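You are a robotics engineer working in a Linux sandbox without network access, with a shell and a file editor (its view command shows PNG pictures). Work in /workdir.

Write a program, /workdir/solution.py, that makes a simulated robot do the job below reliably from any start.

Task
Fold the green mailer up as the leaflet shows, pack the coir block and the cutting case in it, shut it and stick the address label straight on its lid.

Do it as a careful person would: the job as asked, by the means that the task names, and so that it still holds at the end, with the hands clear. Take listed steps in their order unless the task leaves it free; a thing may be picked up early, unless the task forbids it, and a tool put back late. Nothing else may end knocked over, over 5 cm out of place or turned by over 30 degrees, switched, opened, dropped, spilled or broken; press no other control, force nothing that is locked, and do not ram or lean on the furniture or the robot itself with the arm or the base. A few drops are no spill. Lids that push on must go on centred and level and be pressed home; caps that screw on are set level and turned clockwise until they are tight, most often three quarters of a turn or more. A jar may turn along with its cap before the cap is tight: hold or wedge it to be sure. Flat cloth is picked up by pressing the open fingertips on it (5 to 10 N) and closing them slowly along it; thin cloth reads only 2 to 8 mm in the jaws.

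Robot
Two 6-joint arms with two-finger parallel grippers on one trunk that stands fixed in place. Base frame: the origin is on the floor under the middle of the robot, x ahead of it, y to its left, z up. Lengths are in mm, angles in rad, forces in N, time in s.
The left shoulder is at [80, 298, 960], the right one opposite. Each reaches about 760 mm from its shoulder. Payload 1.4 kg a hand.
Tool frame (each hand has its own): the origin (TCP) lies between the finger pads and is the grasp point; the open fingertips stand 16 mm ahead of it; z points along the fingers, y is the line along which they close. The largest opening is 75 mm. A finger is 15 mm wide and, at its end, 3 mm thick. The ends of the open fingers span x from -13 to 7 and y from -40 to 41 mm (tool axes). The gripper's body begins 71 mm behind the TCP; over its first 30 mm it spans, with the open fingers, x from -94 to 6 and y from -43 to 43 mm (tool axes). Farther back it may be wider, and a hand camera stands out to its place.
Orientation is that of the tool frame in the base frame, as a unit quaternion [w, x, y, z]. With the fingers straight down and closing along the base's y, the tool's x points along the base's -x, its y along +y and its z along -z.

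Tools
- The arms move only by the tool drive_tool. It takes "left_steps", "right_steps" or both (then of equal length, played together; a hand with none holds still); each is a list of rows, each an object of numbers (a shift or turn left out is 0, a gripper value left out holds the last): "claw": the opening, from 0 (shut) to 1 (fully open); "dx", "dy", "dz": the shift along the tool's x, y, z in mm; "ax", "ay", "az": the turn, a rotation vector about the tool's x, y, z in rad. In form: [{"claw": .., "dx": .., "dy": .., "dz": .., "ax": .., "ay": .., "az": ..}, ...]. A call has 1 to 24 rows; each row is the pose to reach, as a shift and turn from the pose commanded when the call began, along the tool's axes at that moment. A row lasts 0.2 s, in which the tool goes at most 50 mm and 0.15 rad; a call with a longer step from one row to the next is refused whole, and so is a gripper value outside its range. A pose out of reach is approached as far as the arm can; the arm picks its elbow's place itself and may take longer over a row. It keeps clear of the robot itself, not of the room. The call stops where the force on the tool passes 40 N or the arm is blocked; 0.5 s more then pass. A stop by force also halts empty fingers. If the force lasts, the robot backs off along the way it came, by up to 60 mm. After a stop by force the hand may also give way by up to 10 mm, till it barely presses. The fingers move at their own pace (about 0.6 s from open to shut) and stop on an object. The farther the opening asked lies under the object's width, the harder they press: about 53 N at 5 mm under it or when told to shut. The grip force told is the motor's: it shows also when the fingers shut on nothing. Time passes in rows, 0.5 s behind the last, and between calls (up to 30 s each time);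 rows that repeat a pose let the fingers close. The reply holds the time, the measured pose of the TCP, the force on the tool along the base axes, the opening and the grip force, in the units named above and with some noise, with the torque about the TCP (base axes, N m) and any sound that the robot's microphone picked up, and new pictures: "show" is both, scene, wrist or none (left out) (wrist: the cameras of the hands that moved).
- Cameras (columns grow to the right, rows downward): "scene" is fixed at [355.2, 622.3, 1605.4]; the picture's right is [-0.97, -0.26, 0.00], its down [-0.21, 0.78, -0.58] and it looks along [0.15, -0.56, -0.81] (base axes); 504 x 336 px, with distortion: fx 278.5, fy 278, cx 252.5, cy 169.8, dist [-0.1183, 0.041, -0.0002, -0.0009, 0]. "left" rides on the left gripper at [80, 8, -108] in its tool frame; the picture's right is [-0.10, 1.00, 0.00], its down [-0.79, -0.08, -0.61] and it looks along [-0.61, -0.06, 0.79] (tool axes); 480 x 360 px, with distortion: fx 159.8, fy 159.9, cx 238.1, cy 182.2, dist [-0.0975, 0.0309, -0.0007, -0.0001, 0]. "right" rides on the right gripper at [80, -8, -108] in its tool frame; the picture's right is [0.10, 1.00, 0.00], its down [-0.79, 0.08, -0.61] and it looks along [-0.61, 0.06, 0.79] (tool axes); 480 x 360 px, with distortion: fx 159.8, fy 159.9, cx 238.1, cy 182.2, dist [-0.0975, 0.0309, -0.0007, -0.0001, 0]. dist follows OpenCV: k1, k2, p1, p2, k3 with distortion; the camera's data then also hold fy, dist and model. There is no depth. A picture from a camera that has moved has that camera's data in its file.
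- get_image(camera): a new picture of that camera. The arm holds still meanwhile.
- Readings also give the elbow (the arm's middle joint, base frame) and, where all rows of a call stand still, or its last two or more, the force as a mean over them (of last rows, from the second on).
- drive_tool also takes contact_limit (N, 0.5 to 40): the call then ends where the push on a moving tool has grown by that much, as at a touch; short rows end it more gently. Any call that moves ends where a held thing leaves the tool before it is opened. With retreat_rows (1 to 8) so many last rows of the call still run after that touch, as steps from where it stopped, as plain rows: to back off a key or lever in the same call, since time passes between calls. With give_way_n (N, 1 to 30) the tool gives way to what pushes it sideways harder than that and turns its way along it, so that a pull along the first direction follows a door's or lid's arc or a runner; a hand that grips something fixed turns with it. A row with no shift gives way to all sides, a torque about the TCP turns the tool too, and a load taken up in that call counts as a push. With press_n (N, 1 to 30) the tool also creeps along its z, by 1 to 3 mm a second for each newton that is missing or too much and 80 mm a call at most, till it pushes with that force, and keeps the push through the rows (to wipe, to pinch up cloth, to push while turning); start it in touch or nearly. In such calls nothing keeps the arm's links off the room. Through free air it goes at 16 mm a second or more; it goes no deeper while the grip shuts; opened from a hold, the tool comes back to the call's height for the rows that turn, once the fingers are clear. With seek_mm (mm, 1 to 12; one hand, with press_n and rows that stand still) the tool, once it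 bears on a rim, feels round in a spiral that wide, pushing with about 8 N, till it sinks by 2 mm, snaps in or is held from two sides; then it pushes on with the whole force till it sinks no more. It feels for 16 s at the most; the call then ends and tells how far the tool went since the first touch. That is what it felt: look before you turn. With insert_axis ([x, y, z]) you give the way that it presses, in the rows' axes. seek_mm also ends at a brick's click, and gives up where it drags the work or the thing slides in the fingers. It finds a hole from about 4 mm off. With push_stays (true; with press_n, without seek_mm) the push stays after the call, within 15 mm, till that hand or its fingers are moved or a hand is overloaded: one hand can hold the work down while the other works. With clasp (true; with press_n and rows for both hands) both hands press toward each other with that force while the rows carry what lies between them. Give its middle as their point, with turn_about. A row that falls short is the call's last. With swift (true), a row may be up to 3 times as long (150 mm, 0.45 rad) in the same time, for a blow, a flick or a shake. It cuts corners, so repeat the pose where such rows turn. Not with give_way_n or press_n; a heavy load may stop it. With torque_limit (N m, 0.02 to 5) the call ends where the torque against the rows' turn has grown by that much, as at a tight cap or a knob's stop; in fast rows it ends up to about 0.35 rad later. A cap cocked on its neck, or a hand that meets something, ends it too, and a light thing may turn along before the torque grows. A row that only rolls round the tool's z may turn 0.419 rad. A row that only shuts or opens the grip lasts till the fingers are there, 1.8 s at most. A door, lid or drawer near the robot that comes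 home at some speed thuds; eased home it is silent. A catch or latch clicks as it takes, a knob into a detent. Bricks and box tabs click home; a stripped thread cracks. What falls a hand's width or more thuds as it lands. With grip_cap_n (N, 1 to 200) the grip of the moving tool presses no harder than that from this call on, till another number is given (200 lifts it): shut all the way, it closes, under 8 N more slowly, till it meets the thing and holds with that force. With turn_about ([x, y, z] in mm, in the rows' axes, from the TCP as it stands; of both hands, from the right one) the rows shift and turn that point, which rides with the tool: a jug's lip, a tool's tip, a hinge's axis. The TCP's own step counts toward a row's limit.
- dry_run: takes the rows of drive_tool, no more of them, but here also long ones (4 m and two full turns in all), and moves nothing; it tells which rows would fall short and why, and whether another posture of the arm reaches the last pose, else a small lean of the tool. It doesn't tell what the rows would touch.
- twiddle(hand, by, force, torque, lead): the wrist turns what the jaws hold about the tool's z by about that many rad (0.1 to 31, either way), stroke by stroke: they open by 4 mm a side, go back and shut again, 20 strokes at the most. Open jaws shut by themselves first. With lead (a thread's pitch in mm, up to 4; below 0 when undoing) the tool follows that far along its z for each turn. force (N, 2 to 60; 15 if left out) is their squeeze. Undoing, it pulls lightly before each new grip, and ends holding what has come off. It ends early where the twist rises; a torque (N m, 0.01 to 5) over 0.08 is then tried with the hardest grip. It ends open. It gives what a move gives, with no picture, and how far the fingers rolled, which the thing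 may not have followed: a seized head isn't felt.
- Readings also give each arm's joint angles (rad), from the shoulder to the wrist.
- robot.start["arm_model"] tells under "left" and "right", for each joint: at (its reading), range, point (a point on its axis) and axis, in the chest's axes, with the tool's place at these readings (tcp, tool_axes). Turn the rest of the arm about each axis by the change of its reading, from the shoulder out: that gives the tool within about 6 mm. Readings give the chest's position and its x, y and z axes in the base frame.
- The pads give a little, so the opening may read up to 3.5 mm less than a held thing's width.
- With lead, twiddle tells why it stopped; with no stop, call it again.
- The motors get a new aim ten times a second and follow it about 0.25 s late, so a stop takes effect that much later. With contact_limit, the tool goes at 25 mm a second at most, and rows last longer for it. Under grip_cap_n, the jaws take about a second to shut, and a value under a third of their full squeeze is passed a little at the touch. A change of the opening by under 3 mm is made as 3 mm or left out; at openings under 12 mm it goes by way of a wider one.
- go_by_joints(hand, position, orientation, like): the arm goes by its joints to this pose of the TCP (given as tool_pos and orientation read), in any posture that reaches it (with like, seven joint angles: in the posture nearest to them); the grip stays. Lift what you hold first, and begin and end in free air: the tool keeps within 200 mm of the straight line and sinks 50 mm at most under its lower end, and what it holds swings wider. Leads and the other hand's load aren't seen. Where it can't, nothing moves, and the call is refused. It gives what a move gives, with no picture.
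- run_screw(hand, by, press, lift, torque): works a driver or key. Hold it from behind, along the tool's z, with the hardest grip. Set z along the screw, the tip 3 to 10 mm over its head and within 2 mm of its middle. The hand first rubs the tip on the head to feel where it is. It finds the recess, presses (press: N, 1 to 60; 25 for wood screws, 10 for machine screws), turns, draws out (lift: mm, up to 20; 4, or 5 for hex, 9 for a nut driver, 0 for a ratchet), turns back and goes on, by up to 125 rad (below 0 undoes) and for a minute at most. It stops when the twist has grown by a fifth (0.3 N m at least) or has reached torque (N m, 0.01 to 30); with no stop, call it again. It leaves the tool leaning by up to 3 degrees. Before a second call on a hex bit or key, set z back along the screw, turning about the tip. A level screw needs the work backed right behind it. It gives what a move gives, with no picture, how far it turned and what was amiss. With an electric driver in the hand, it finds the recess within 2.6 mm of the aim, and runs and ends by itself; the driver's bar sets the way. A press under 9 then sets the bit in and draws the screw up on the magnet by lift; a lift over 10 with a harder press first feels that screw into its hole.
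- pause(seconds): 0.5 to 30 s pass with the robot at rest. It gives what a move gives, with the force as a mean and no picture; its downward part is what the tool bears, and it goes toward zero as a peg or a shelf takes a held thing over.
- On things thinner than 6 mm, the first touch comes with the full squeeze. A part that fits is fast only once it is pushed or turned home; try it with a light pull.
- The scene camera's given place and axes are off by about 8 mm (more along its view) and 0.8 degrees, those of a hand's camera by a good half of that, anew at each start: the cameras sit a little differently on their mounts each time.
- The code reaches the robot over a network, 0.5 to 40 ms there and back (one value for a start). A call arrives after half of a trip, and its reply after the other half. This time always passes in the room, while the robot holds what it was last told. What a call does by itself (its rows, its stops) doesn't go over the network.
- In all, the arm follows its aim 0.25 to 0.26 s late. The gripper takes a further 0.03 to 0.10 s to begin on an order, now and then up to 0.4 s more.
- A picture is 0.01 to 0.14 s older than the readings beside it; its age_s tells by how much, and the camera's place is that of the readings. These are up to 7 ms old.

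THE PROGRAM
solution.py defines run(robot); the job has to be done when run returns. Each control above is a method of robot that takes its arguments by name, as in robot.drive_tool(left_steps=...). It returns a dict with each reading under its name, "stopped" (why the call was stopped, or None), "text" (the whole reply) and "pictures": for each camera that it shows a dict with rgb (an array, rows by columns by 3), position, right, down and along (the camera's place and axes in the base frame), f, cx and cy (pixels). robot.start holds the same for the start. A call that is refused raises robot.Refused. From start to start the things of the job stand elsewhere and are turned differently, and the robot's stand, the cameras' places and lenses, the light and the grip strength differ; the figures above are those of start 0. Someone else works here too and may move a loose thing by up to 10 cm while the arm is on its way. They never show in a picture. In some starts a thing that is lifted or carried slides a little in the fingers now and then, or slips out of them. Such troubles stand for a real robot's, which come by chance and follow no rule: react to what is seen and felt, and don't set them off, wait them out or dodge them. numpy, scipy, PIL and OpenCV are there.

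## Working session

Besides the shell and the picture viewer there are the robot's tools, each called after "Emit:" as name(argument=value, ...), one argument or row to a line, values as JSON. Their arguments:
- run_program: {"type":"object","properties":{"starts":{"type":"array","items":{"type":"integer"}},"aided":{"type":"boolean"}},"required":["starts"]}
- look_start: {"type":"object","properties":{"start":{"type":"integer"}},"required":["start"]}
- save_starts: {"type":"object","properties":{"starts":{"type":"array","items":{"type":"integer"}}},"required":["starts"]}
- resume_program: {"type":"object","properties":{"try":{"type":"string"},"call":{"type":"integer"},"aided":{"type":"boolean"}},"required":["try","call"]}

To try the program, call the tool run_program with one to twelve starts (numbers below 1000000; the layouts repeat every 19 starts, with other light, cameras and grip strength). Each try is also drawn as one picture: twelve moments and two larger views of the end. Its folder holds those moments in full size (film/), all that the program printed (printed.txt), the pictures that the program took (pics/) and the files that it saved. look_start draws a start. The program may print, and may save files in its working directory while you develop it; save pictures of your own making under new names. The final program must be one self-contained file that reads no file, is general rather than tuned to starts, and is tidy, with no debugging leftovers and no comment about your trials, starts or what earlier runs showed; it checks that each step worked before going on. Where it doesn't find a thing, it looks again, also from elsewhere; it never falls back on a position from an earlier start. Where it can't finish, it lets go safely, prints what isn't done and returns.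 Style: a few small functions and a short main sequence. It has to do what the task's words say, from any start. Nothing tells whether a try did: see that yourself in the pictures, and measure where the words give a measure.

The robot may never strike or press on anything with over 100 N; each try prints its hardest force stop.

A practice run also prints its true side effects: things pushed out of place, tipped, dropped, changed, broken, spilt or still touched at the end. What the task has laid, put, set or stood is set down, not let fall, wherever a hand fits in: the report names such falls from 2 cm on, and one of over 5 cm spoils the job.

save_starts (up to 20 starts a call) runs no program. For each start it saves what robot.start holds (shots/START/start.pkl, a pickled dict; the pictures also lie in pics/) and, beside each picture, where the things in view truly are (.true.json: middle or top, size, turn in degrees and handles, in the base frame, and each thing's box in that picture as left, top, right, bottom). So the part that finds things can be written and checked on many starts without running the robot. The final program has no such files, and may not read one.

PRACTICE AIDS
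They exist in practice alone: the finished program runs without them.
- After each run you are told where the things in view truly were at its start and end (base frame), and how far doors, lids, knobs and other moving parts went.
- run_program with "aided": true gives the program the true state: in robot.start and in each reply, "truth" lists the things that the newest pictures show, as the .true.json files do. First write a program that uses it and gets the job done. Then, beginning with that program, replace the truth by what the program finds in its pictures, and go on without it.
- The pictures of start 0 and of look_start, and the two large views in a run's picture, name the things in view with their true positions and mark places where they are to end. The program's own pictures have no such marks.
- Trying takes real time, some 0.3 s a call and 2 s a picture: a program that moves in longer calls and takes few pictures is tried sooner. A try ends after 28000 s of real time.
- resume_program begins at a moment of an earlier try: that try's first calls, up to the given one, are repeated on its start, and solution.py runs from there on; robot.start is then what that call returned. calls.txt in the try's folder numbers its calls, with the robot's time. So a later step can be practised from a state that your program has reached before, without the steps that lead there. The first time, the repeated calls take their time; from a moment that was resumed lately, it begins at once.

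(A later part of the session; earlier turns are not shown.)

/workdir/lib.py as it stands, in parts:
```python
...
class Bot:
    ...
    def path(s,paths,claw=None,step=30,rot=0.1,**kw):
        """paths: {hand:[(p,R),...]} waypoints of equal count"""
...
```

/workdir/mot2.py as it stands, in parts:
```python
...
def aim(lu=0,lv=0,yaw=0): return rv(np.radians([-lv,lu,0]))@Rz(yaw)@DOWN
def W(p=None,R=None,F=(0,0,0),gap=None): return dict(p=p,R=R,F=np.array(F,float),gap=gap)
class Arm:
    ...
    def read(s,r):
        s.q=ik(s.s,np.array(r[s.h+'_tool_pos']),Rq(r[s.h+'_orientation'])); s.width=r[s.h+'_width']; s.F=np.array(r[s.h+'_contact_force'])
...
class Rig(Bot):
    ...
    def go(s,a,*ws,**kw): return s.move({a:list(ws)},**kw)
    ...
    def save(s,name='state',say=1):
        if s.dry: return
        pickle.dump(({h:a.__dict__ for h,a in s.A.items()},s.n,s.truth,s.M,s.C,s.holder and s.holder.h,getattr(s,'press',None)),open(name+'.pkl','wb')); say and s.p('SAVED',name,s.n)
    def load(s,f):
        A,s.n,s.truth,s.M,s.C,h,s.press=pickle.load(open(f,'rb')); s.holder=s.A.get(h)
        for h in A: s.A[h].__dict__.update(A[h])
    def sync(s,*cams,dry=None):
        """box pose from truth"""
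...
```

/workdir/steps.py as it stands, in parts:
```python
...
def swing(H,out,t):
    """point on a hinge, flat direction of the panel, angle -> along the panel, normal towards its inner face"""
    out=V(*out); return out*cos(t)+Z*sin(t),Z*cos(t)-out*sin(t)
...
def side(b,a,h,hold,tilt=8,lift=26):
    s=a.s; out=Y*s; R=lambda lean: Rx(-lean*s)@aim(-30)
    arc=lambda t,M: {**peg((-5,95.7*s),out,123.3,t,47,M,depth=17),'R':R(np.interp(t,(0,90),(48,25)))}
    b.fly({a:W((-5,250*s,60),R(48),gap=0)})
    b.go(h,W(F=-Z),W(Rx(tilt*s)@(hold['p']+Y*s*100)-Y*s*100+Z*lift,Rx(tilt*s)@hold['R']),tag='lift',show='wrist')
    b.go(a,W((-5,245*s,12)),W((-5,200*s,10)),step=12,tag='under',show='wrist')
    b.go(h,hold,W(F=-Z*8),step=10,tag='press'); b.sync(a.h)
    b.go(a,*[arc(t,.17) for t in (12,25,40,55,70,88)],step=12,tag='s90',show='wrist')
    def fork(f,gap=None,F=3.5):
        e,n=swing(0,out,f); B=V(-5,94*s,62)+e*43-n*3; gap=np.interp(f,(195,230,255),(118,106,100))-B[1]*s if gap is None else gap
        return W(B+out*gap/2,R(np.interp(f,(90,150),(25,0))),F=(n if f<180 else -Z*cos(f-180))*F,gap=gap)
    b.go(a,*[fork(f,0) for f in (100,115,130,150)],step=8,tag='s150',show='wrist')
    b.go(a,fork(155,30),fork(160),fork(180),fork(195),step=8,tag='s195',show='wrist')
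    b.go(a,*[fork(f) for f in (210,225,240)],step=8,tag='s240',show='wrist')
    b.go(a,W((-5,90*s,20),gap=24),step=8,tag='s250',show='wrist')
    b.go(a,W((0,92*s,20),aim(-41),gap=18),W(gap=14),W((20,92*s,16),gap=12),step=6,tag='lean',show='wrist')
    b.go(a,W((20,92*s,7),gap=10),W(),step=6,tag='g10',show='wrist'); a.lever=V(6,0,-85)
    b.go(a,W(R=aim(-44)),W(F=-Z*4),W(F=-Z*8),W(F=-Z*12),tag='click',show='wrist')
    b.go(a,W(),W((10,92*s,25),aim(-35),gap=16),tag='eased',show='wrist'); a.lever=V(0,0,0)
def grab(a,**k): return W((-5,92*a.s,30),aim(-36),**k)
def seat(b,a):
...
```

View /workdir/tmp/c.png

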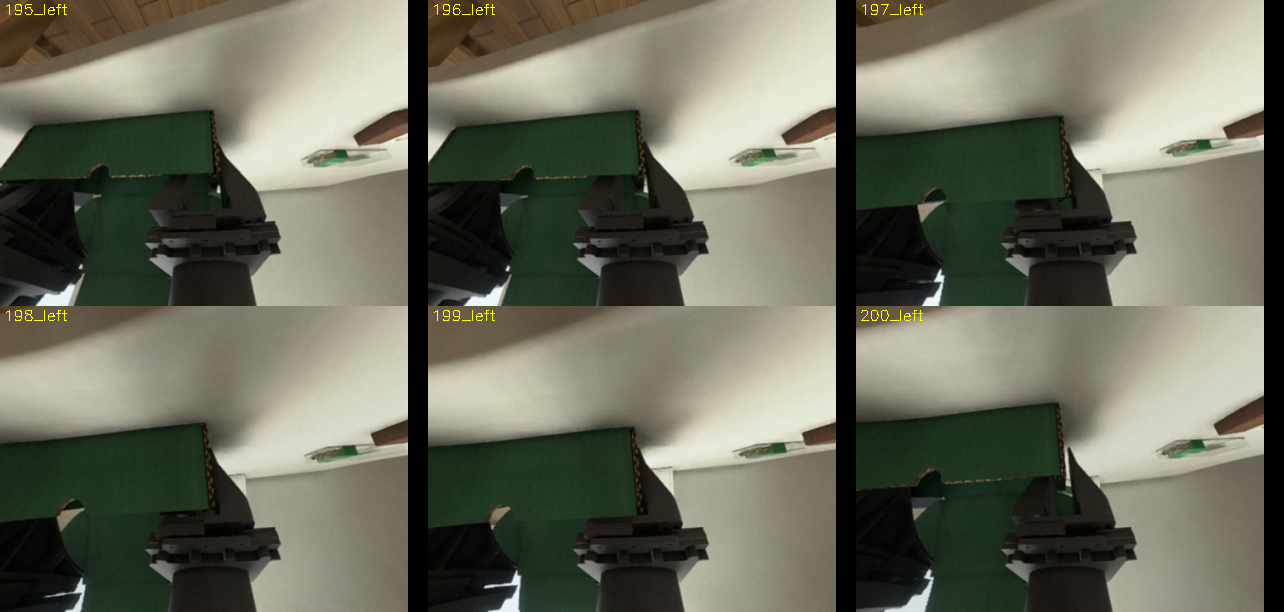

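View /workdir/runs/053_start0/film.png

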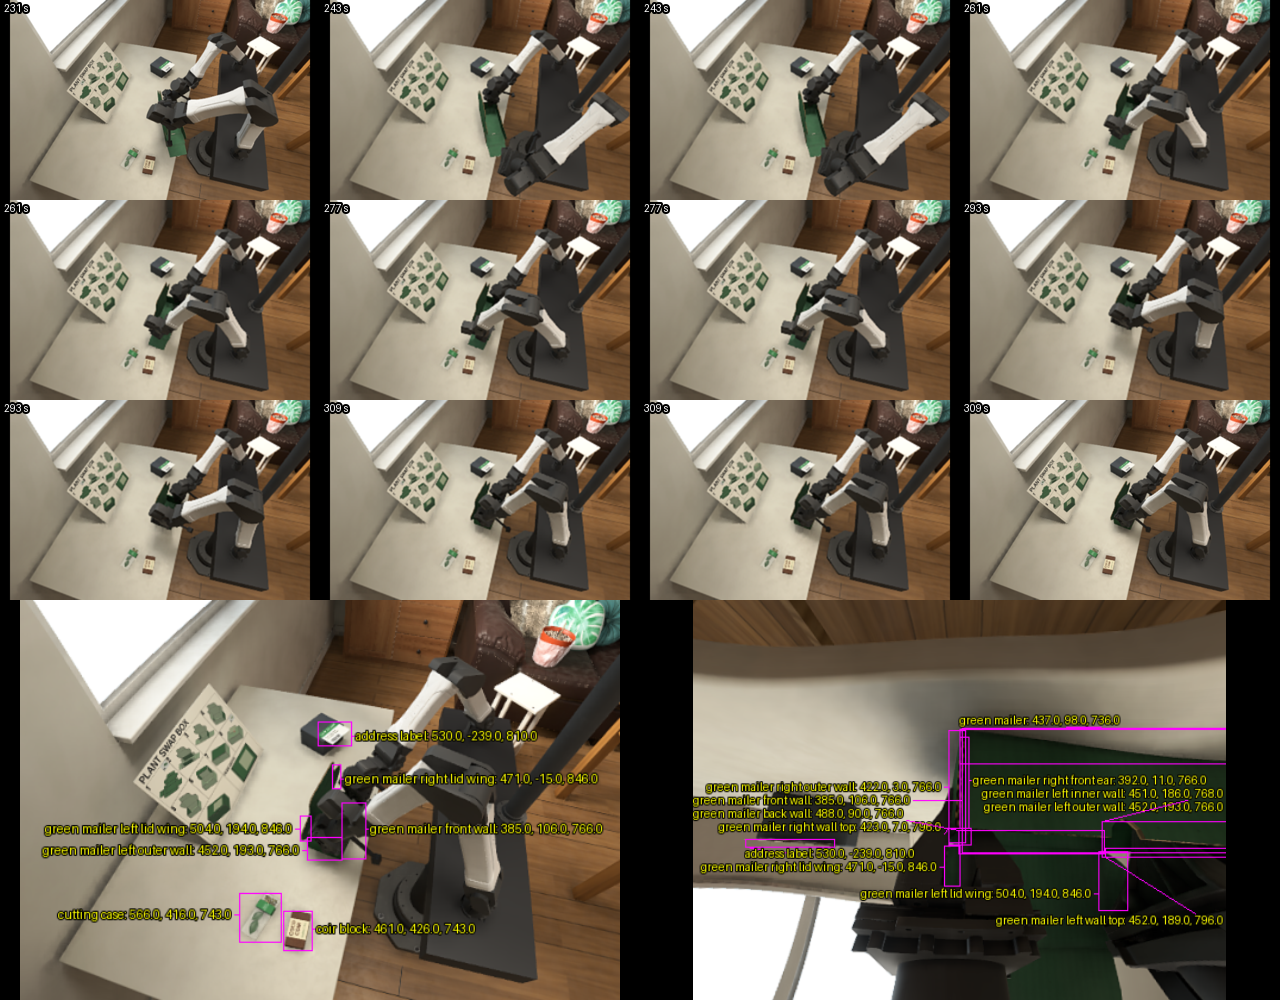

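```bash
cd /workdir && python3 - <<'E'
s=open('steps.py').read()
a=s.index("    b.go(a,W((0,92*s,20),aim(-41)"); b=s.index("def grab")
s=s[:a]+"""    click(b,a)
def click(b,a):
    s=a.s
    b.go(a,W((10,92*s,28),aim(-38),gap=20),W((26,92*s,28),aim(-44),gap=17),W(gap=14),W(gap=11),step=6,tag='lean',show='wrist')
    b.go(a,W((26,92*s,12)),step=4,tag='g10',show='wrist'); a.lever=V(6,0,-85)
    for N in (3,7,12): b.go(a,W(F=-Z*N),tag='click',show='wrist')
    b.go(a,W(),W((20,92*s,25),gap=20),tag='eased',show='wrist'); a.lever=V(0,0,0)
"""+s[b:]
open('steps.py','w').write(s)
E
cat > solution.py <<'E'
import sys
sys.path.insert(0,'/workdir')
from steps import *
def run(robot):
    b=Rig(robot); b.load('/workdir/runs/053_start0/147.pkl'); L,R=b.L,b.R
    b.ang=dict(front=88,back=90); b.skip=()
    b.sync('left'); click(b,L); b.save('s11')
E
./dry.py
```

```text
lean     gap   90 | l [26 92 28] low 39 mar 40(j2) near 5 plate/Lwing
g10      gap   91 | l [26 92 12] low 23 mar 40(j2) near 5 plate/lid
click    gap   91 | l [26 92 12] low 23 mar 40(j2) near 5 plate/lid
click    gap   91 | l [26 92 12] low 23 mar 40(j2) near 5 plate/lid
click    gap   91 | l [26 92 12] low 23 mar 40(j2) near 5 plate/lid
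eased    gap   91 | l [20 92 25] low 23 mar 38(j2) near 5 plate/lid
```

Emit:
resume_program(
  try="053_start0",
  call=147,
  aided=true,
)

```text
start 0: the program ran to its end; ended at 311 s after 8 calls; force stops 0; side effects: swap box right side is still touched; swap box right inner is still touched; swap box left inner is still touched; picture: runs/054_start0/film.png
truly, at the start (base frame, mm): green mailer middle [463.0, 121.0, 736.0], turned -82.0 degrees; coir block middle [461.0, 426.0, 743.0], turned -86.0 degrees; green mailer inside top [467.0, 121.0, 738.0], turned -82.0 degrees; cutting case middle [566.0, 416.0, 743.0], turned 76.0 degrees; address label middle [530.0, -239.0, 810.0], turned -115.0 degrees; green mailer right front ear middle [399.0, -3.0, 736.0], turned to -0.0 degrees (shut 90.0, open 0.0); green mailer front wall middle [383.0, 110.0, 736.0], turned to 0.0 degrees (shut 90.0, open 0.0); green mailer right outer wall middle [480.0, -3.0, 736.0], turned to -0.0 degrees (shut 90.0, open 0.0); green mailer left front ear middle [369.0, 224.0, 736.0], turned to -0.0 degrees (shut 90.0, open 0.0); green mailer right wall top middle [484.0, -36.0, 736.0], turned to -0.0 degrees (shut 90.0, open 0.0); green mailer right inner wall middle [488.0, -68.0, 736.0], turned to -0.0 degrees (shut 90.0, open 0.0); green mailer left wall top middle [442.0, 278.0, 736.0], turned to -0.0 degrees (shut 90.0, open 0.0); green mailer left inner wall middle [438.0, 310.0, 736.0], turned to -0.0 degrees (shut 90.0, open 0.0); green mailer left outer wall middle [446.0, 245.0, 736.0], turned to -0.0 degrees (shut 90.0, open 0.0); green mailer right back ear middle [557.0, 18.0, 736.0], turned to 0.0 degrees (shut 90.0, open 0.0);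 green mailer left back ear middle [527.0, 245.0, 736.0], turned to 0.0 degrees (shut 90.0, open 0.0)
truly, at the end (base frame, mm): green mailer middle [439.0, 97.0, 736.0], turned -100.0 degrees; coir block middle [461.0, 426.0, 743.0], turned -86.0 degrees; cutting case middle [566.0, 416.0, 743.0], turned 76.0 degrees; address label middle [530.0, -239.0, 810.0], turned -115.0 degrees; green mailer left outer wall middle [456.0, 191.0, 766.0], turned to 89.7 degrees (shut 90.0, open 0.0); green mailer left inner wall middle [454.0, 183.0, 769.0], turned to 107.0 degrees (shut 90.0, open 0.0); green mailer right front ear middle [395.0, 10.0, 765.0], turned to 89.7 degrees (shut 90.0, open 0.0); green mailer right inner wall middle [425.0, 9.0, 768.0], turned to 98.7 degrees (shut 90.0, open 0.0); green mailer right outer wall middle [423.0, 2.0, 766.0], turned to 90.3 degrees (shut 90.0, open 0.0); green mailer left front ear middle [426.0, 193.0, 765.0], turned to 89.5 degrees (shut 90.0, open 0.0); green mailer right wall top middle [424.0, 6.0, 796.0], turned to 81.7 degrees (shut 90.0, open 0.0); green mailer left wall top middle [455.0, 188.0, 797.0], turned to 69.6 degrees (shut 90.0, open 0.0); green mailer left lid wing middle [507.0, 193.0, 846.0], turned to 1.2 degrees (shut 90.0, open 0.0); green mailer right lid wing middle [472.0, -16.0, 846.0], turned to 0.4 degrees (shut 90.0, open 0.0); green mailer front wall middle [388.0, 105.0, 766.0], turned to 88.4 degrees (shut 90.0, open 0.0); green mailer back wall middle [490.0, 88.0, 766.0], turned to 89.8 degrees (shut 90.0, open 0.0)
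truly, parts that move: green mailer right front ear turns from 90 (shut) to 0 (open) degrees: -0 at the start, -0 to 89.7 on the way, 89.7 at the end; green mailer front wall turns from 90 (shut) to 0 (open) degrees: 0 at the start, 0 to 88.6 on the way, 88.4 at the end; green mailer right outer wall turns from 90 (shut) to 0 (open) degrees: -0 at the start, -0 to 90.3 on the way, 90.3 at the end; green mailer left front ear turns from 90 (shut) to 0 (open) degrees: -0 at the start, -8.1 to 153.5 on the way, 89.5 at the end; green mailer right wall top turns from 90 (shut) to 0 (open) degrees: -0 at the start, -0 to 81.9 on the way, 81.7 at the end; green mailer right inner wall turns from 90 (shut) to 0 (open) degrees: -0 at the start, -0 to 98.8 on the way, 98.7 at the end; green mailer left wall top turns from 90 (shut) to 0 (open) degrees: -0 at the start, -0.1 to 95.2 on the way, 69.6 at the end; green mailer left inner wall turns from 90 (shut) to 0 (open) degrees: -0 at the start, -0.3 to 108.9 on the way, 107 at the end
```

```bash
cd /workdir && ./ll | sed 's/R[a-z ]*:[0-9]* //g'
```

```text
/workdir/runs/054_start0
148 pic left Lfront ear:89 Linner:82 Louter:89 Lwall top:83 Lback ear:89 front:89 | box [435 99 737] -8.0 tilt 0
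sync [435. 98.9 735. ] -8.0
149 lean l [26 92 28] d [-22 -2 -12] f [6.1 0.3 -4.6] w 11.2 stopped in row 9 (left hand): the held thing left the tool; the commanded pose is now the measured one
 Lfront ear:90 Louter:90 Linner:108 Lwall top:70 Lback ear:90 front:89 | box [440 96 737] -10.0 tilt 0
150 lean l [26 92 28] d [-20 -1 -12] f [3.6 0.4 -2. ] w 11.2
150 lean r [-8 -86 30] d [-1 -6 -6] f [-0.9 0.1 -5.9] w 8.6
 Lfront ear:90 Louter:90 Linner:108 Lwall top:70 Lback ear:90 front:89 | box [440 96 736] -10.0 tilt 0
151 g10 l [26 92 12] d [-11 -1 -4] f [4.1 0.1 -4.5] w 11.2
 Louter:90 Linner:109 Lfront ear:90 Lback ear:90 Lwall top:70 front:88 | box [440 96 736] -10.0 tilt 0
152 click l [26 92 12] d [-11 -1 -6] f [2.2 0.3 -5.3] w 11.2
 Louter:90 Linner:109 Lfront ear:90 Lback ear:90 Lwall top:70 front:88 | box [440 96 736] -10.0 tilt 0
153 click l [26 92 12] d [-11 -1 -7] f [1.5 0.3 -8.3] w 11.2
 Louter:90 Linner:109 Lfront ear:90 Lback ear:90 Lwall top:70 front:88 | box [440 96 736] -10.0 tilt 0
154 click l [26 92 12] d [-12 0 -8] f [1.1 0.4 -12.9] w 11.2
 Louter:90 Linner:109 Lfront ear:90 Lback ear:90 Lwall top:70 front:88 | box [440 96 736] -10.0 tilt 0
155 eased l [20 92 25] d [-4 0 -4] f [-0.8 -0.2 1.7] w 20.1
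 Louter:90 Linner:107 Lfront ear:90 Lwall top:70 Lback ear:90 | box [439 97 736] -10.0 tilt 0
SAVED s11 155
```

```bash
cd /workdir && ls runs/054_start0/pics/*.png | xargs -n1 basename | tr '\n' ' '; ./sheet.py last left 3 2.6 0 999 150 120 320 310
```

```text
198_left.png 198_right.png 199_left.png 200_left.png 201_left.png 201_right.png 202_left.png 203_left.png 204_left.png 206_left.png 207_left.png /workdir/runs/054_start0 9
```

View /workdir/tmp/c.png

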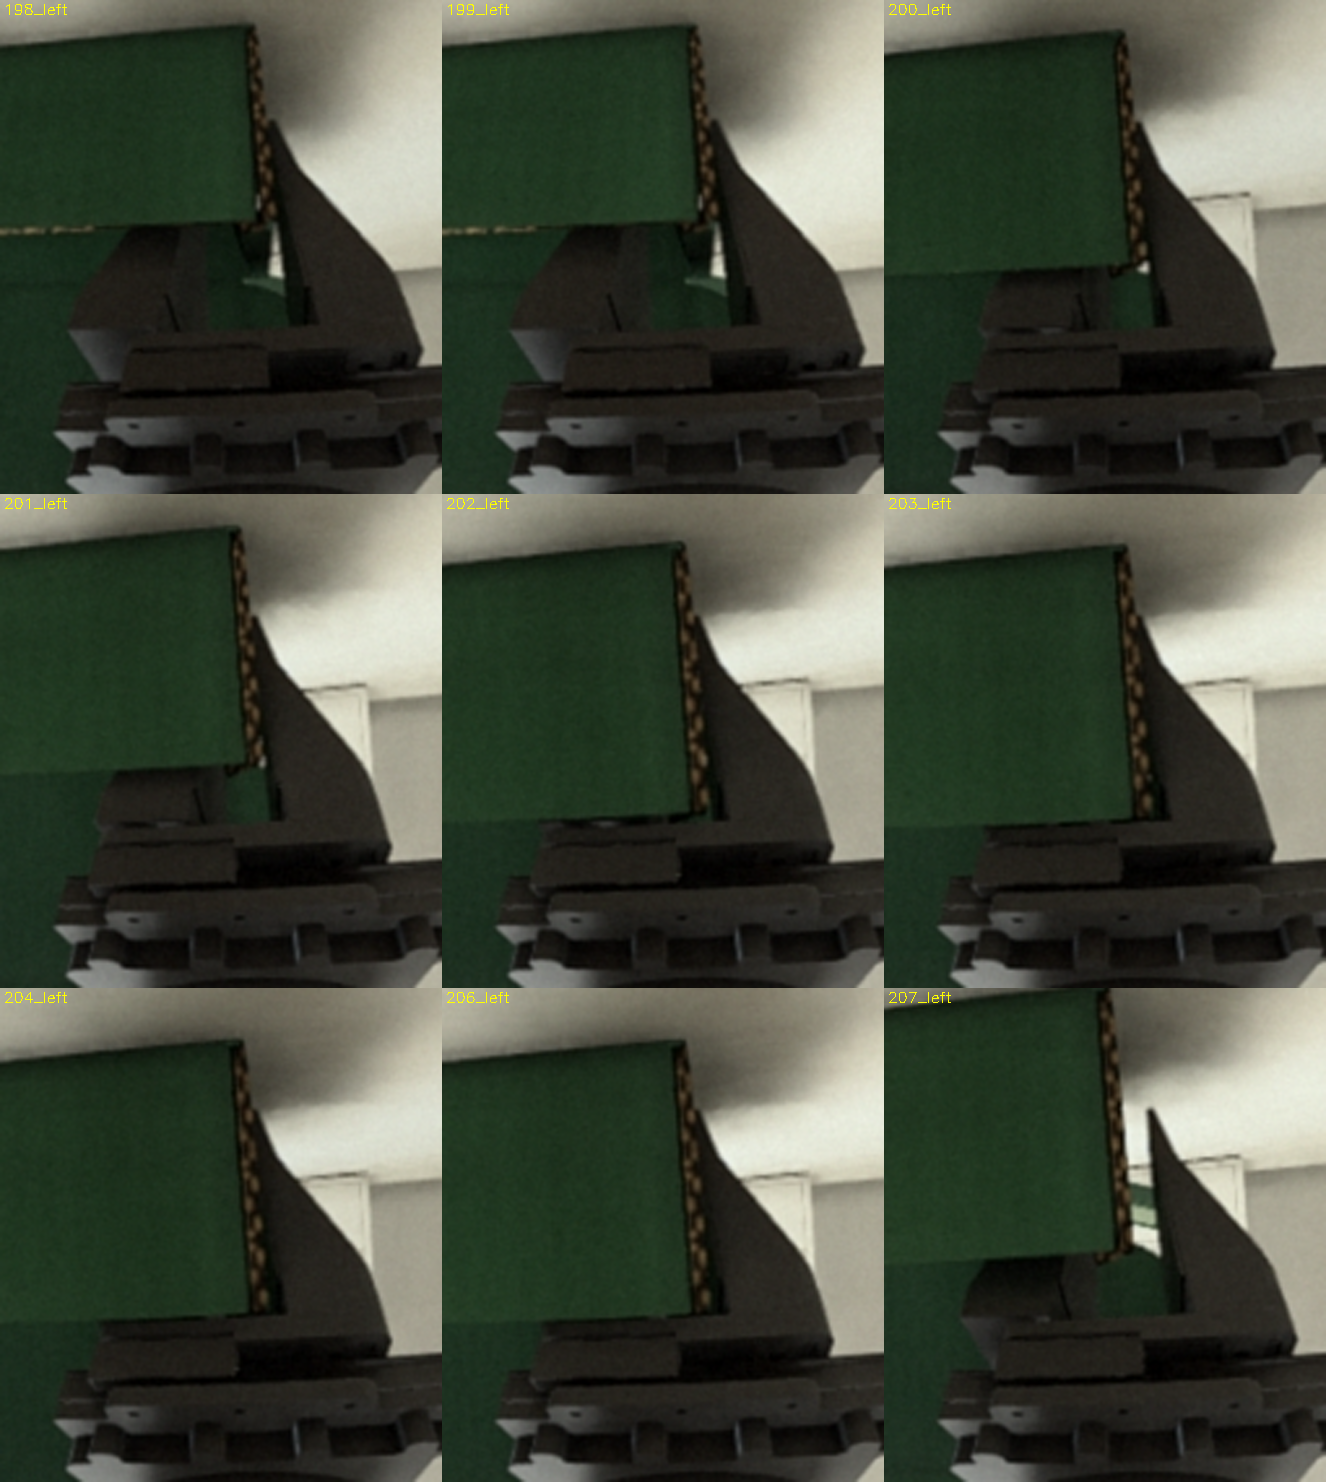

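```bash
cd /workdir; python3 - <<'E'
s=open('steps.py').read()
a=s.index("    def fork(f"); b=s.index("def grab")
s=s[:a]+"""    b.go(a,*[fork(a,f,0) for f in (100,115,130,150)],step=8,tag='s150',show='wrist')
    tuck(b,a)
def fork(a,f,gap=None,F=3.5):
    s=a.s; out=Y*s; e,n=swing(0,out,f); B=V(np.interp(f,(155,195),(-5,26)),94*s,62)+e*43-n*3; gap=np.interp(f,(195,230,255),(118,106,100))-B[1]*s if gap is None else gap
    return W(B+out*gap/2,Rx(-np.interp(f,(90,150),(25,0))*s)@aim(-np.interp(f,(155,195),(30,44))),F=(n if f<180 else -Z*cos(f-180))*F,gap=gap)
def tuck(b,a):
    s=a.s
    b.go(a,fork(a,155,30),fork(a,160),fork(a,180),fork(a,195),step=8,tag='s195',show='wrist')
    b.go(a,*[fork(a,f) for f in (210,225,240)],step=8,tag='s240',show='wrist')
    b.go(a,W((26,90*s,22),gap=24),W((26,92*s,22),gap=12),W(gap=0),step=8,tag='pinch',show='wrist')
    b.go(a,W(gap=14),tag='ease',show='wrist')
    b.go(a,W((26,92*s,11)),step=4,tag='down',show='wrist'); a.lever=V(6,0,-77)
    for N in (3,7,12): b.go(a,W(F=-Z*N),tag='click',show='wrist')
    b.go(a,W(),W((20,92*s,25),gap=24),tag='eased',show='wrist'); a.lever=V(0,0,0)
"""+s[b:]
open('steps.py','w').write(s)
E
cat > solution.py <<'E'
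import sys
sys.path.insert(0,'/workdir')
from steps import *
def run(robot):
    b=Rig(robot); b.load('/workdir/runs/053_start0/143.pkl'); L,R=b.L,b.R
    b.ang=dict(front=88,back=90); b.skip=()
    b.sync('left'); tuck(b,L); b.save('s11')
E
./dry.py
```

```text
s195     gap   64 | l [26 85 54] low 65 mar 41(j2) near 5 plate/flap
s240     gap   73 | l [26 87 26] low 37 mar 40(j2) near 5 plate/Lwing
pinch    gap   89 | l [26 92 22] low 33 mar 40(j2) near 5 plate/lid
ease     gap   91 | l [26 92 22] low 33 mar 40(j2) near 5 plate/lid
down     gap   91 | l [26 92 11] low 22 mar 40(j2) near 5 plate/Lwing
click    gap   91 | l [26 92 11] low 22 mar 40(j2) near 5 plate/Lwing
click    gap   91 | l [26 92 11] low 22 mar 40(j2) near 5 plate/Lwing
click    gap   91 | l [26 92 11] low 22 mar 40(j2) near 5 plate/Lwing
eased    gap   91 | l [20 92 25] low 22 mar 38(j2) near 5 plate/Lwing
```

Emit:
resume_program(
  try="053_start0",
  call=143,
  aided=true,
)

```text
start 0: the program ran to its end; ended at 308 s after 10 calls; force stops 0; side effects: swap box right side is still touched; swap box right inner is still touched; swap box left inner is still touched; picture: runs/055_start0/film.png
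truly, at the start (base frame, mm): green mailer middle [463.0, 121.0, 736.0], turned -82.0 degrees; coir block middle [461.0, 426.0, 743.0], turned -86.0 degrees; green mailer inside top [467.0, 121.0, 738.0], turned -82.0 degrees; cutting case middle [566.0, 416.0, 743.0], turned 76.0 degrees; address label middle [530.0, -239.0, 810.0], turned -115.0 degrees; green mailer right front ear middle [399.0, -3.0, 736.0], turned to -0.0 degrees (shut 90.0, open 0.0); green mailer front wall middle [383.0, 110.0, 736.0], turned to 0.0 degrees (shut 90.0, open 0.0); green mailer right outer wall middle [480.0, -3.0, 736.0], turned to -0.0 degrees (shut 90.0, open 0.0); green mailer left front ear middle [369.0, 224.0, 736.0], turned to -0.0 degrees (shut 90.0, open 0.0); green mailer right wall top middle [484.0, -36.0, 736.0], turned to -0.0 degrees (shut 90.0, open 0.0); green mailer right inner wall middle [488.0, -68.0, 736.0], turned to -0.0 degrees (shut 90.0, open 0.0); green mailer left wall top middle [442.0, 278.0, 736.0], turned to -0.0 degrees (shut 90.0, open 0.0); green mailer left inner wall middle [438.0, 310.0, 736.0], turned to -0.0 degrees (shut 90.0, open 0.0); green mailer left outer wall middle [446.0, 245.0, 736.0], turned to -0.0 degrees (shut 90.0, open 0.0); green mailer right back ear middle [557.0, 18.0, 736.0], turned to 0.0 degrees (shut 90.0, open 0.0); green mailer left back ear middle [527.0, 245.0, 736.0], turned to 0.0 degrees (shut 90.0, open 0.0)
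truly, at the end (base frame, mm): green mailer middle [437.0, 98.0, 736.0], turned -99.0 degrees; coir block middle [461.0, 426.0, 743.0], turned -86.0 degrees; cutting case middle [566.0, 416.0, 743.0], turned 76.0 degrees; address label middle [530.0, -239.0, 810.0], turned -115.0 degrees; green mailer left outer wall middle [451.0, 193.0, 766.0], turned to 89.6 degrees (shut 90.0, open 0.0); green mailer left inner wall middle [450.0, 184.0, 769.0], turned to 105.1 degrees (shut 90.0, open 0.0); green mailer right front ear middle [393.0, 11.0, 765.0], turned to 89.7 degrees (shut 90.0, open 0.0); green mailer right inner wall middle [423.0, 10.0, 768.0], turned to 98.7 degrees (shut 90.0, open 0.0); green mailer right outer wall middle [422.0, 3.0, 766.0], turned to 90.2 degrees (shut 90.0, open 0.0); green mailer right wall top middle [423.0, 7.0, 796.0], turned to 81.7 degrees (shut 90.0, open 0.0); green mailer left front ear middle [421.0, 194.0, 765.0], turned to 89.4 degrees (shut 90.0, open 0.0); green mailer left wall top middle [451.0, 190.0, 797.0], turned to 70.3 degrees (shut 90.0, open 0.0); green mailer left lid wing middle [503.0, 195.0, 846.0], turned to 1.2 degrees (shut 90.0, open 0.0); green mailer right lid wing middle [471.0, -15.0, 846.0], turned to 0.4 degrees (shut 90.0, open 0.0); green mailer front wall middle [385.0, 106.0, 766.0], turned to 88.6 degrees (shut 90.0, open 0.0); green mailer back wall middle [488.0, 90.0, 766.0], turned to 89.8 degrees (shut 90.0, open 0.0)
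truly, parts that move: green mailer right front ear turns from 90 (shut) to 0 (open) degrees: -0 at the start, -0 to 89.7 on the way, 89.7 at the end; green mailer front wall turns from 90 (shut) to 0 (open) degrees: 0 at the start, 0 to 88.6 on the way, 88.6 at the end; green mailer right outer wall turns from 90 (shut) to 0 (open) degrees: -0 at the start, -0 to 90.2 on the way, 90.2 at the end; green mailer left front ear turns from 90 (shut) to 0 (open) degrees: -0 at the start, -8.1 to 153.5 on the way, 89.4 at the end; green mailer right wall top turns from 90 (shut) to 0 (open) degrees: -0 at the start, -0 to 81.9 on the way, 81.7 at the end; green mailer right inner wall turns from 90 (shut) to 0 (open) degrees: -0 at the start, -0 to 98.7 on the way, 98.7 at the end; green mailer left wall top turns from 90 (shut) to 0 (open) degrees: -0 at the start, -0.1 to 89 on the way, 70.3 at the end; green mailer left inner wall turns from 90 (shut) to 0 (open) degrees: -0 at the start, -0.3 to 110.9 on the way, 105.1 at the end
```

```bash
cd /workdir && ./ll | sed 's/R[a-z ]*:[0-9]* //g'
```

```text
/workdir/runs/055_start0
144 pic left Linner:12 Lwall top:57 Lfront ear:90 Louter:90 Lback ear:90 front:88 | box [435 98 736] -8.0 tilt 0
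sync [435. 97.9 735. ] -8.0
145 s195 l [26 85 54] d [-12 -3 -12] f [-0.6 1.1 -0.4] w 66.7
 Linner:64 Lwall top:62 Louter:82 Lback ear:89 Lfront ear:89 back:90 | box [435 98 736] -8.0 tilt 0
146 s240 l [26 87 26] d [-8 0 -10] f [-2.5 0.6 2.8] w 31.4
 Linner:70 Louter:89 Lback ear:89 Lwall top:89 Lfront ear:89 back:90 | box [436 99 736] -8.0 tilt 0
147 pinch l [26 92 22] d [-6 1 -5] f [0. 0.1 0.5] w 8.2
 Louter:90 Linner:111 Lback ear:90 Lwall top:69 Lfront ear:90 | box [437 98 736] -9.0 tilt 0
148 ease l [26 92 22] d [-6 0 -5] f [-0.1 0.4 0.8] w 14.5
 Louter:90 Linner:105 Lback ear:89 Lwall top:70 Lfront ear:89 | box [437 98 736] -9.0 tilt 0
149 down l [26 92 11] d [-2 0 0] f [0.6 0.4 -1.2] w 13.9
 Louter:90 Linner:105 Lback ear:90 Lfront ear:89 Lwall top:70 | box [437 98 736] -9.0 tilt 0
150 click l [26 92 11] d [-2 0 -1] f [0.3 0.4 -3.9] w 13.9
 Louter:90 Linner:105 Lback ear:90 Lfront ear:89 Lwall top:70 | box [437 98 736] -9.0 tilt 0
151 click l [26 92 11] d [-3 0 -2] f [-0.1 0.4 -7.2] w 13.9
 Louter:90 Linner:105 Lback ear:90 Lfront ear:89 Lwall top:70 | box [437 98 736] -9.0 tilt 0
152 click l [26 92 11] d [-4 0 -3] f [-0.5 0.5 -11.7] w 13.9
 Louter:90 Linner:105 Lback ear:90 Lfront ear:89 Lwall top:70 | box [437 98 736] -9.0 tilt 0
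153 eased l [20 92 25] d [-6 1 -5] f [0.1 -0. 0.7] w 23.8
 Louter:90 Linner:105 Lfront ear:89 Lback ear:89 Lwall top:70 | box [437 98 736] -9.0 tilt 0
SAVED s11 153
```

```bash
cd /workdir; python3 - <<'E'
s=open('steps.py').read()
a=s.index("    b.go(a,W((26,90*s,22),gap=24)"); b=s.index("def grab")
s=s[:a]+"""    click(b,a)
def click(b,a):
    s=a.s; b.go(a,W((26,89*s,14),gap=30),step=6,tag='down',show='wrist'); a.lever=V(6,0,-77)
    b.go(a,W((26,89*s,11),F=-Z*5),W((26,92*s,11),F=-Z*5,gap=18),W(F=-Z*5,gap=13),tag='g13',show='wrist')
    b.go(a,W(F=-Z*8,gap=9.5),W(F=-Z*8),tag='g9',show='wrist')
    b.go(a,W(F=-Z*14),tag='click',show='wrist')
    b.go(a,W(F=-Z*3,gap=24),W(),W((20,92*s,25)),tag='eased',show='wrist'); a.lever=V(0,0,0)
"""+s[b:]
open('steps.py','w').write(s)
E
sed -i 's#053_start0/143#055_start0/146#; s/tuck(b,L)/click(b,L)/' solution.py; ./dry.py | tail -2
```

```text
click    gap   89 | l [26 92 11] low 22 mar 41(j2) near 5 plate/Lwing
eased    gap   89 | l [20 92 25] low 22 mar 39(j2) near 5 plate/Lwing
```

Emit:
resume_program(
  try="055_start0",
  call=146,
  aided=true,
)

```text
start 0: the program ran to its end; ended at 308 s after 8 calls; force stops 0; side effects: swap box right side is still touched; swap box right inner is still touched; picture: runs/056_start0/film.png
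truly, at the start (base frame, mm): green mailer middle [463.0, 121.0, 736.0], turned -82.0 degrees; coir block middle [461.0, 426.0, 743.0], turned -86.0 degrees; green mailer inside top [467.0, 121.0, 738.0], turned -82.0 degrees; cutting case middle [566.0, 416.0, 743.0], turned 76.0 degrees; address label middle [530.0, -239.0, 810.0], turned -115.0 degrees; green mailer right front ear middle [399.0, -3.0, 736.0], turned to -0.0 degrees (shut 90.0, open 0.0); green mailer front wall middle [383.0, 110.0, 736.0], turned to 0.0 degrees (shut 90.0, open 0.0); green mailer right outer wall middle [480.0, -3.0, 736.0], turned to -0.0 degrees (shut 90.0, open 0.0); green mailer left front ear middle [369.0, 224.0, 736.0], turned to -0.0 degrees (shut 90.0, open 0.0); green mailer right wall top middle [484.0, -36.0, 736.0], turned to -0.0 degrees (shut 90.0, open 0.0); green mailer right inner wall middle [488.0, -68.0, 736.0], turned to -0.0 degrees (shut 90.0, open 0.0); green mailer left wall top middle [442.0, 278.0, 736.0], turned to -0.0 degrees (shut 90.0, open 0.0); green mailer left inner wall middle [438.0, 310.0, 736.0], turned to -0.0 degrees (shut 90.0, open 0.0); green mailer left outer wall middle [446.0, 245.0, 736.0], turned to -0.0 degrees (shut 90.0, open 0.0); green mailer right back ear middle [557.0, 18.0, 736.0], turned to 0.0 degrees (shut 90.0, open 0.0); green mailer left back ear middle [527.0, 245.0, 736.0], turned to 0.0 degrees (shut 90.0, open 0.0)
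truly, at the end (base frame, mm): green mailer middle [437.0, 100.0, 736.0], turned -98.0 degrees; coir block middle [461.0, 426.0, 743.0], turned -86.0 degrees; cutting case middle [566.0, 416.0, 743.0], turned 76.0 degrees; address label middle [530.0, -239.0, 810.0], turned -115.0 degrees; green mailer left inner wall middle [450.0, 187.0, 769.0], turned to 108.8 degrees (shut 90.0, open 0.0); green mailer left outer wall middle [451.0, 195.0, 766.0], turned to 89.8 degrees (shut 90.0, open 0.0); green mailer right front ear middle [394.0, 13.0, 765.0], turned to 89.6 degrees (shut 90.0, open 0.0); green mailer right inner wall middle [424.0, 11.0, 768.0], turned to 98.6 degrees (shut 90.0, open 0.0); green mailer right outer wall middle [423.0, 5.0, 766.0], turned to 90.1 degrees (shut 90.0, open 0.0); green mailer right wall top middle [423.0, 9.0, 796.0], turned to 81.8 degrees (shut 90.0, open 0.0); green mailer left front ear middle [421.0, 196.0, 765.0], turned to 89.5 degrees (shut 90.0, open 0.0); green mailer left wall top middle [451.0, 191.0, 797.0], turned to 69.7 degrees (shut 90.0, open 0.0); green mailer left lid wing middle [503.0, 197.0, 846.0], turned to 1.2 degrees (shut 90.0, open 0.0); green mailer right lid wing middle [472.0, -13.0, 846.0], turned to 0.4 degrees (shut 90.0, open 0.0); green mailer front wall middle [385.0, 107.0, 766.0], turned to 88.5 degrees (shut 90.0, open 0.0); green mailer back wall middle [488.0, 92.0, 766.0], turned to 89.7 degrees (shut 90.0, open 0.0)
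truly, parts that move: green mailer right front ear turns from 90 (shut) to 0 (open) degrees: -0 at the start, -0 to 89.8 on the way, 89.6 at the end; green mailer front wall turns from 90 (shut) to 0 (open) degrees: 0 at the start, 0 to 88.6 on the way, 88.5 at the end; green mailer right outer wall turns from 90 (shut) to 0 (open) degrees: -0 at the start, -0 to 90.3 on the way, 90.1 at the end; green mailer left front ear turns from 90 (shut) to 0 (open) degrees: -0 at the start, -0 to 90 on the way, 89.5 at the end; green mailer right wall top turns from 90 (shut) to 0 (open) degrees: -0 at the start, -0 to 81.8 on the way, 81.8 at the end; green mailer right inner wall turns from 90 (shut) to 0 (open) degrees: -0 at the start, -0 to 98.8 on the way, 98.6 at the end; green mailer left wall top turns from 90 (shut) to 0 (open) degrees: -0 at the start, -0 to 90.6 on the way, 69.7 at the end; green mailer left inner wall turns from 90 (shut) to 0 (open) degrees: -0 at the start, -0 to 109 on the way, 108.8 at the end
```

```bash
cd /workdir && ./ll | sed 's/R[a-z ]*:[0-9]* //g'
```

```text
/workdir/runs/056_start0
147 pic left Linner:70 Louter:89 Lback ear:89 Lwall top:89 Lfront ear:89 back:90 | box [436 99 736] -8.0 tilt 0
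sync [436. 99.2 735. ] -8.6
148 down l [26 89 14] d [-5 -3 -5] f [-1.6 1. 2.4] w 31.7
 Linner:70 Louter:89 Lback ear:89 Lfront ear:89 Lwall top:91 back:90 front:88 | box [436 99 736] -8.0 tilt 0
149 g13 l [26 92 11] d [-4 -2 0] f [3.6 1.1 -9.3] w 13.9 stopped in row 4 (left hand): the held thing left the tool; the commanded pose is now the measured one
 Louter:90 Linner:108 Lback ear:90 Lfront ear:90 Lwall top:70 front:88 | box [438 99 737] -9.0 tilt 1
150 g13 l [26 92 11] d [-4 -1 -2] f [2.3 0.5 -7.2] w 13.9
150 g13 r [-8 -86 30] d [-2 -4 -6] f [-0.4 0.2 -6.3] w 8.6
 Louter:90 Linner:107 Lwall top:70 Lfront ear:90 front:88 back:90 | box [436 99 736] -8.0 tilt 0
151 g9 l [26 92 11] d [-2 0 0] f [1.8 0.4 -10.4] w 8.6 stopped in row 2 (left hand): the held thing left the tool; the commanded pose is now the measured one
 Louter:90 Linner:109 Lwall top:71 Lfront ear:90 front:88 back:90 | box [438 99 737] -8.0 tilt 0
152 g9 l [26 92 11] d [-4 1 -3] f [1. 0.2 -9. ] w 8.6
152 g9 r [-8 -86 30] d [-2 -3 -6] f [-0.6 0. -6.2] w 8.6
 Louter:90 Linner:109 Lwall top:71 Lfront ear:90 front:88 back:90 | box [437 99 737] -8.0 tilt 0
153 click l [26 92 11] d [-5 1 -4] f [0.8 0.2 -14.6] w 8.6
 Louter:90 Linner:109 Lwall top:71 Lfront ear:90 front:89 back:90 | box [437 99 737] -8.0 tilt 0
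154 eased l [20 92 25] d [-8 0 -6] f [0.6 0.6 0.3] w 23.4
 Linner:109 Louter:90 Lfront ear:90 Lwall top:70 front:88 back:90 | box [437 100 736] -8.0 tilt 0
SAVED s11 154
```

```bash
cd /workdir && python3 - <<'E'
s=open('steps.py').read()
a=s.index("def click"); b=s.index("def grab")
s=s[:a]+"""def click(b,a):
    s=a.s; b.go(a,W((26,90*s,22),gap=24),W((26,92*s,22),gap=12),W(gap=0),step=8,tag='pinch',show='wrist')
    b.go(a,W(),W(),tag='cap',show='wrist',grip_cap_n=4)
    b.go(a,W((26,92*s,11)),step=4,tag='down',show='wrist'); a.lever=V(6,0,-77)
    for N in (5,10,15): b.go(a,W(F=-Z*N),tag='click',show='wrist')
    b.go(a,W(F=-Z*3,gap=24),W(),W((20,92*s,25)),tag='eased',show='wrist',grip_cap_n=200); a.lever=V(0,0,0)
"""+s[b:]
open('steps.py','w').write(s)
E
./dry.py | tail -2
```

```text
click    gap   89 | l [26 92 11] low 22 mar 41(j2) near 5 plate/Lwing
eased    gap   89 | l [20 92 25] low 22 mar 39(j2) near 5 plate/Lwing
```

Emit:
resume_program(
  try="055_start0",
  call=146,
  aided=true,
)

```text
start 0: the program ran to its end; ended at 307 s after 8 calls; force stops 0; side effects: swap box right side is still touched; swap box right inner is still touched; picture: runs/057_start0/film.png
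truly, at the start (base frame, mm): green mailer middle [463.0, 121.0, 736.0], turned -82.0 degrees; coir block middle [461.0, 426.0, 743.0], turned -86.0 degrees; green mailer inside top [467.0, 121.0, 738.0], turned -82.0 degrees; cutting case middle [566.0, 416.0, 743.0], turned 76.0 degrees; address label middle [530.0, -239.0, 810.0], turned -115.0 degrees; green mailer right front ear middle [399.0, -3.0, 736.0], turned to -0.0 degrees (shut 90.0, open 0.0); green mailer front wall middle [383.0, 110.0, 736.0], turned to 0.0 degrees (shut 90.0, open 0.0); green mailer right outer wall middle [480.0, -3.0, 736.0], turned to -0.0 degrees (shut 90.0, open 0.0); green mailer left front ear middle [369.0, 224.0, 736.0], turned to -0.0 degrees (shut 90.0, open 0.0); green mailer right wall top middle [484.0, -36.0, 736.0], turned to -0.0 degrees (shut 90.0, open 0.0); green mailer right inner wall middle [488.0, -68.0, 736.0], turned to -0.0 degrees (shut 90.0, open 0.0); green mailer left wall top middle [442.0, 278.0, 736.0], turned to -0.0 degrees (shut 90.0, open 0.0); green mailer left inner wall middle [438.0, 310.0, 736.0], turned to -0.0 degrees (shut 90.0, open 0.0); green mailer left outer wall middle [446.0, 245.0, 736.0], turned to -0.0 degrees (shut 90.0, open 0.0); green mailer right back ear middle [557.0, 18.0, 736.0], turned to 0.0 degrees (shut 90.0, open 0.0); green mailer left back ear middle [527.0, 245.0, 736.0], turned to 0.0 degrees (shut 90.0, open 0.0)
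truly, at the end (base frame, mm): green mailer middle [437.0, 97.0, 736.0], turned -99.0 degrees; coir block middle [461.0, 426.0, 743.0], turned -86.0 degrees; cutting case middle [566.0, 416.0, 743.0], turned 76.0 degrees; address label middle [530.0, -239.0, 810.0], turned -115.0 degrees; green mailer left inner wall middle [451.0, 185.0, 767.0], turned to 91.1 degrees (shut 90.0, open 0.0); green mailer left outer wall middle [452.0, 192.0, 766.0], turned to 89.5 degrees (shut 90.0, open 0.0); green mailer right front ear middle [393.0, 11.0, 765.0], turned to 89.7 degrees (shut 90.0, open 0.0); green mailer right inner wall middle [423.0, 9.0, 768.0], turned to 98.7 degrees (shut 90.0, open 0.0); green mailer right outer wall middle [422.0, 3.0, 766.0], turned to 90.2 degrees (shut 90.0, open 0.0); green mailer right wall top middle [423.0, 6.0, 796.0], turned to 81.7 degrees (shut 90.0, open 0.0); green mailer left wall top middle [452.0, 189.0, 796.0], turned to 88.2 degrees (shut 90.0, open 0.0); green mailer left front ear middle [422.0, 193.0, 765.0], turned to 89.4 degrees (shut 90.0, open 0.0); green mailer left lid wing middle [504.0, 194.0, 846.0], turned to 1.2 degrees (shut 90.0, open 0.0); green mailer right lid wing middle [471.0, -15.0, 846.0], turned to 0.4 degrees (shut 90.0, open 0.0); green mailer front wall middle [386.0, 105.0, 766.0], turned to 88.8 degrees (shut 90.0, open 0.0); green mailer back wall middle [488.0, 89.0, 766.0], turned to 89.8 degrees (shut 90.0, open 0.0)
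truly, parts that move: green mailer right front ear turns from 90 (shut) to 0 (open) degrees: -0 at the start, -0 to 89.7 on the way, 89.7 at the end; green mailer front wall turns from 90 (shut) to 0 (open) degrees: 0 at the start, 0 to 88.8 on the way, 88.8 at the end; green mailer right outer wall turns from 90 (shut) to 0 (open) degrees: -0 at the start, -0 to 90.2 on the way, 90.2 at the end; green mailer left front ear turns from 90 (shut) to 0 (open) degrees: -0 at the start, -0 to 90 on the way, 89.4 at the end; green mailer right wall top turns from 90 (shut) to 0 (open) degrees: -0 at the start, -0 to 81.8 on the way, 81.7 at the end; green mailer right inner wall turns from 90 (shut) to 0 (open) degrees: -0 at the start, -0 to 98.7 on the way, 98.7 at the end; green mailer left wall top turns from 90 (shut) to 0 (open) degrees: -0 at the start, -0 to 89 on the way, 88.2 at the end; green mailer left inner wall turns from 90 (shut) to 0 (open) degrees: -0 at the start, -0 to 111 on the way, 91.1 at the end
```

```bash
cd /workdir && ./ll | sed 's/R[a-z ]*:[0-9]* //g'
```

```text
/workdir/runs/057_start0
147 pic left Linner:70 Louter:89 Lback ear:89 Lwall top:89 Lfront ear:89 back:90 | box [436 99 736] -8.0 tilt 0
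sync [436. 99.2 735. ] -8.6
148 pinch l [26 92 22] d [-7 0 -5] f [1.5 0.1 -0.7] w 8.2
 Louter:90 Linner:111 Lback ear:90 Lwall top:69 Lfront ear:90 front:89 | box [437 97 736] -9.0 tilt 0
149 cap l [26 92 22] d [-7 0 -5] f [1.5 0.1 -0.7] w 9.2
 Louter:90 Linner:111 Lback ear:90 Lwall top:69 Lfront ear:90 front:89 | box [437 97 736] -9.0 tilt 0
150 down l [26 92 11] d [-4 0 2] f [5.2 -0.3 -6.3] w 9.2
 Louter:90 Linner:104 Lback ear:90 Lwall top:76 Lfront ear:90 front:89 | box [437 97 736] -9.0 tilt 0
151 click l [26 92 11] d [-4 1 -1] f [1.2 -0.2 -7. ] w 9.2
 Louter:90 Linner:101 Lback ear:90 Lwall top:80 Lfront ear:90 front:89 | box [437 97 736] -9.0 tilt 0
152 click l [26 92 11] d [-4 1 -3] f [-0.6 0.3 -9.5] w 9.2 heard: click
 Louter:90 Linner:100 Lback ear:90 Lfront ear:90 Lwall top:80 front:89 | box [437 97 736] -9.0 tilt 0
153 click l [26 92 11] d [-5 1 -4] f [-1.1 0.2 -13.8] w 9.2
 Louter:90 Linner:99 Lback ear:90 Lfront ear:90 Lwall top:82 front:89 | box [437 97 736] -9.0 tilt 0
154 eased l [20 92 25] d [-4 -1 -5] f [-0.6 0.4 2.1] w 23.8
 Linner:91 Louter:90 Lback ear:89 Lwall top:88 Lfront ear:89 front:89 | box [437 97 736] -9.0 tilt 0
SAVED s11 154
```

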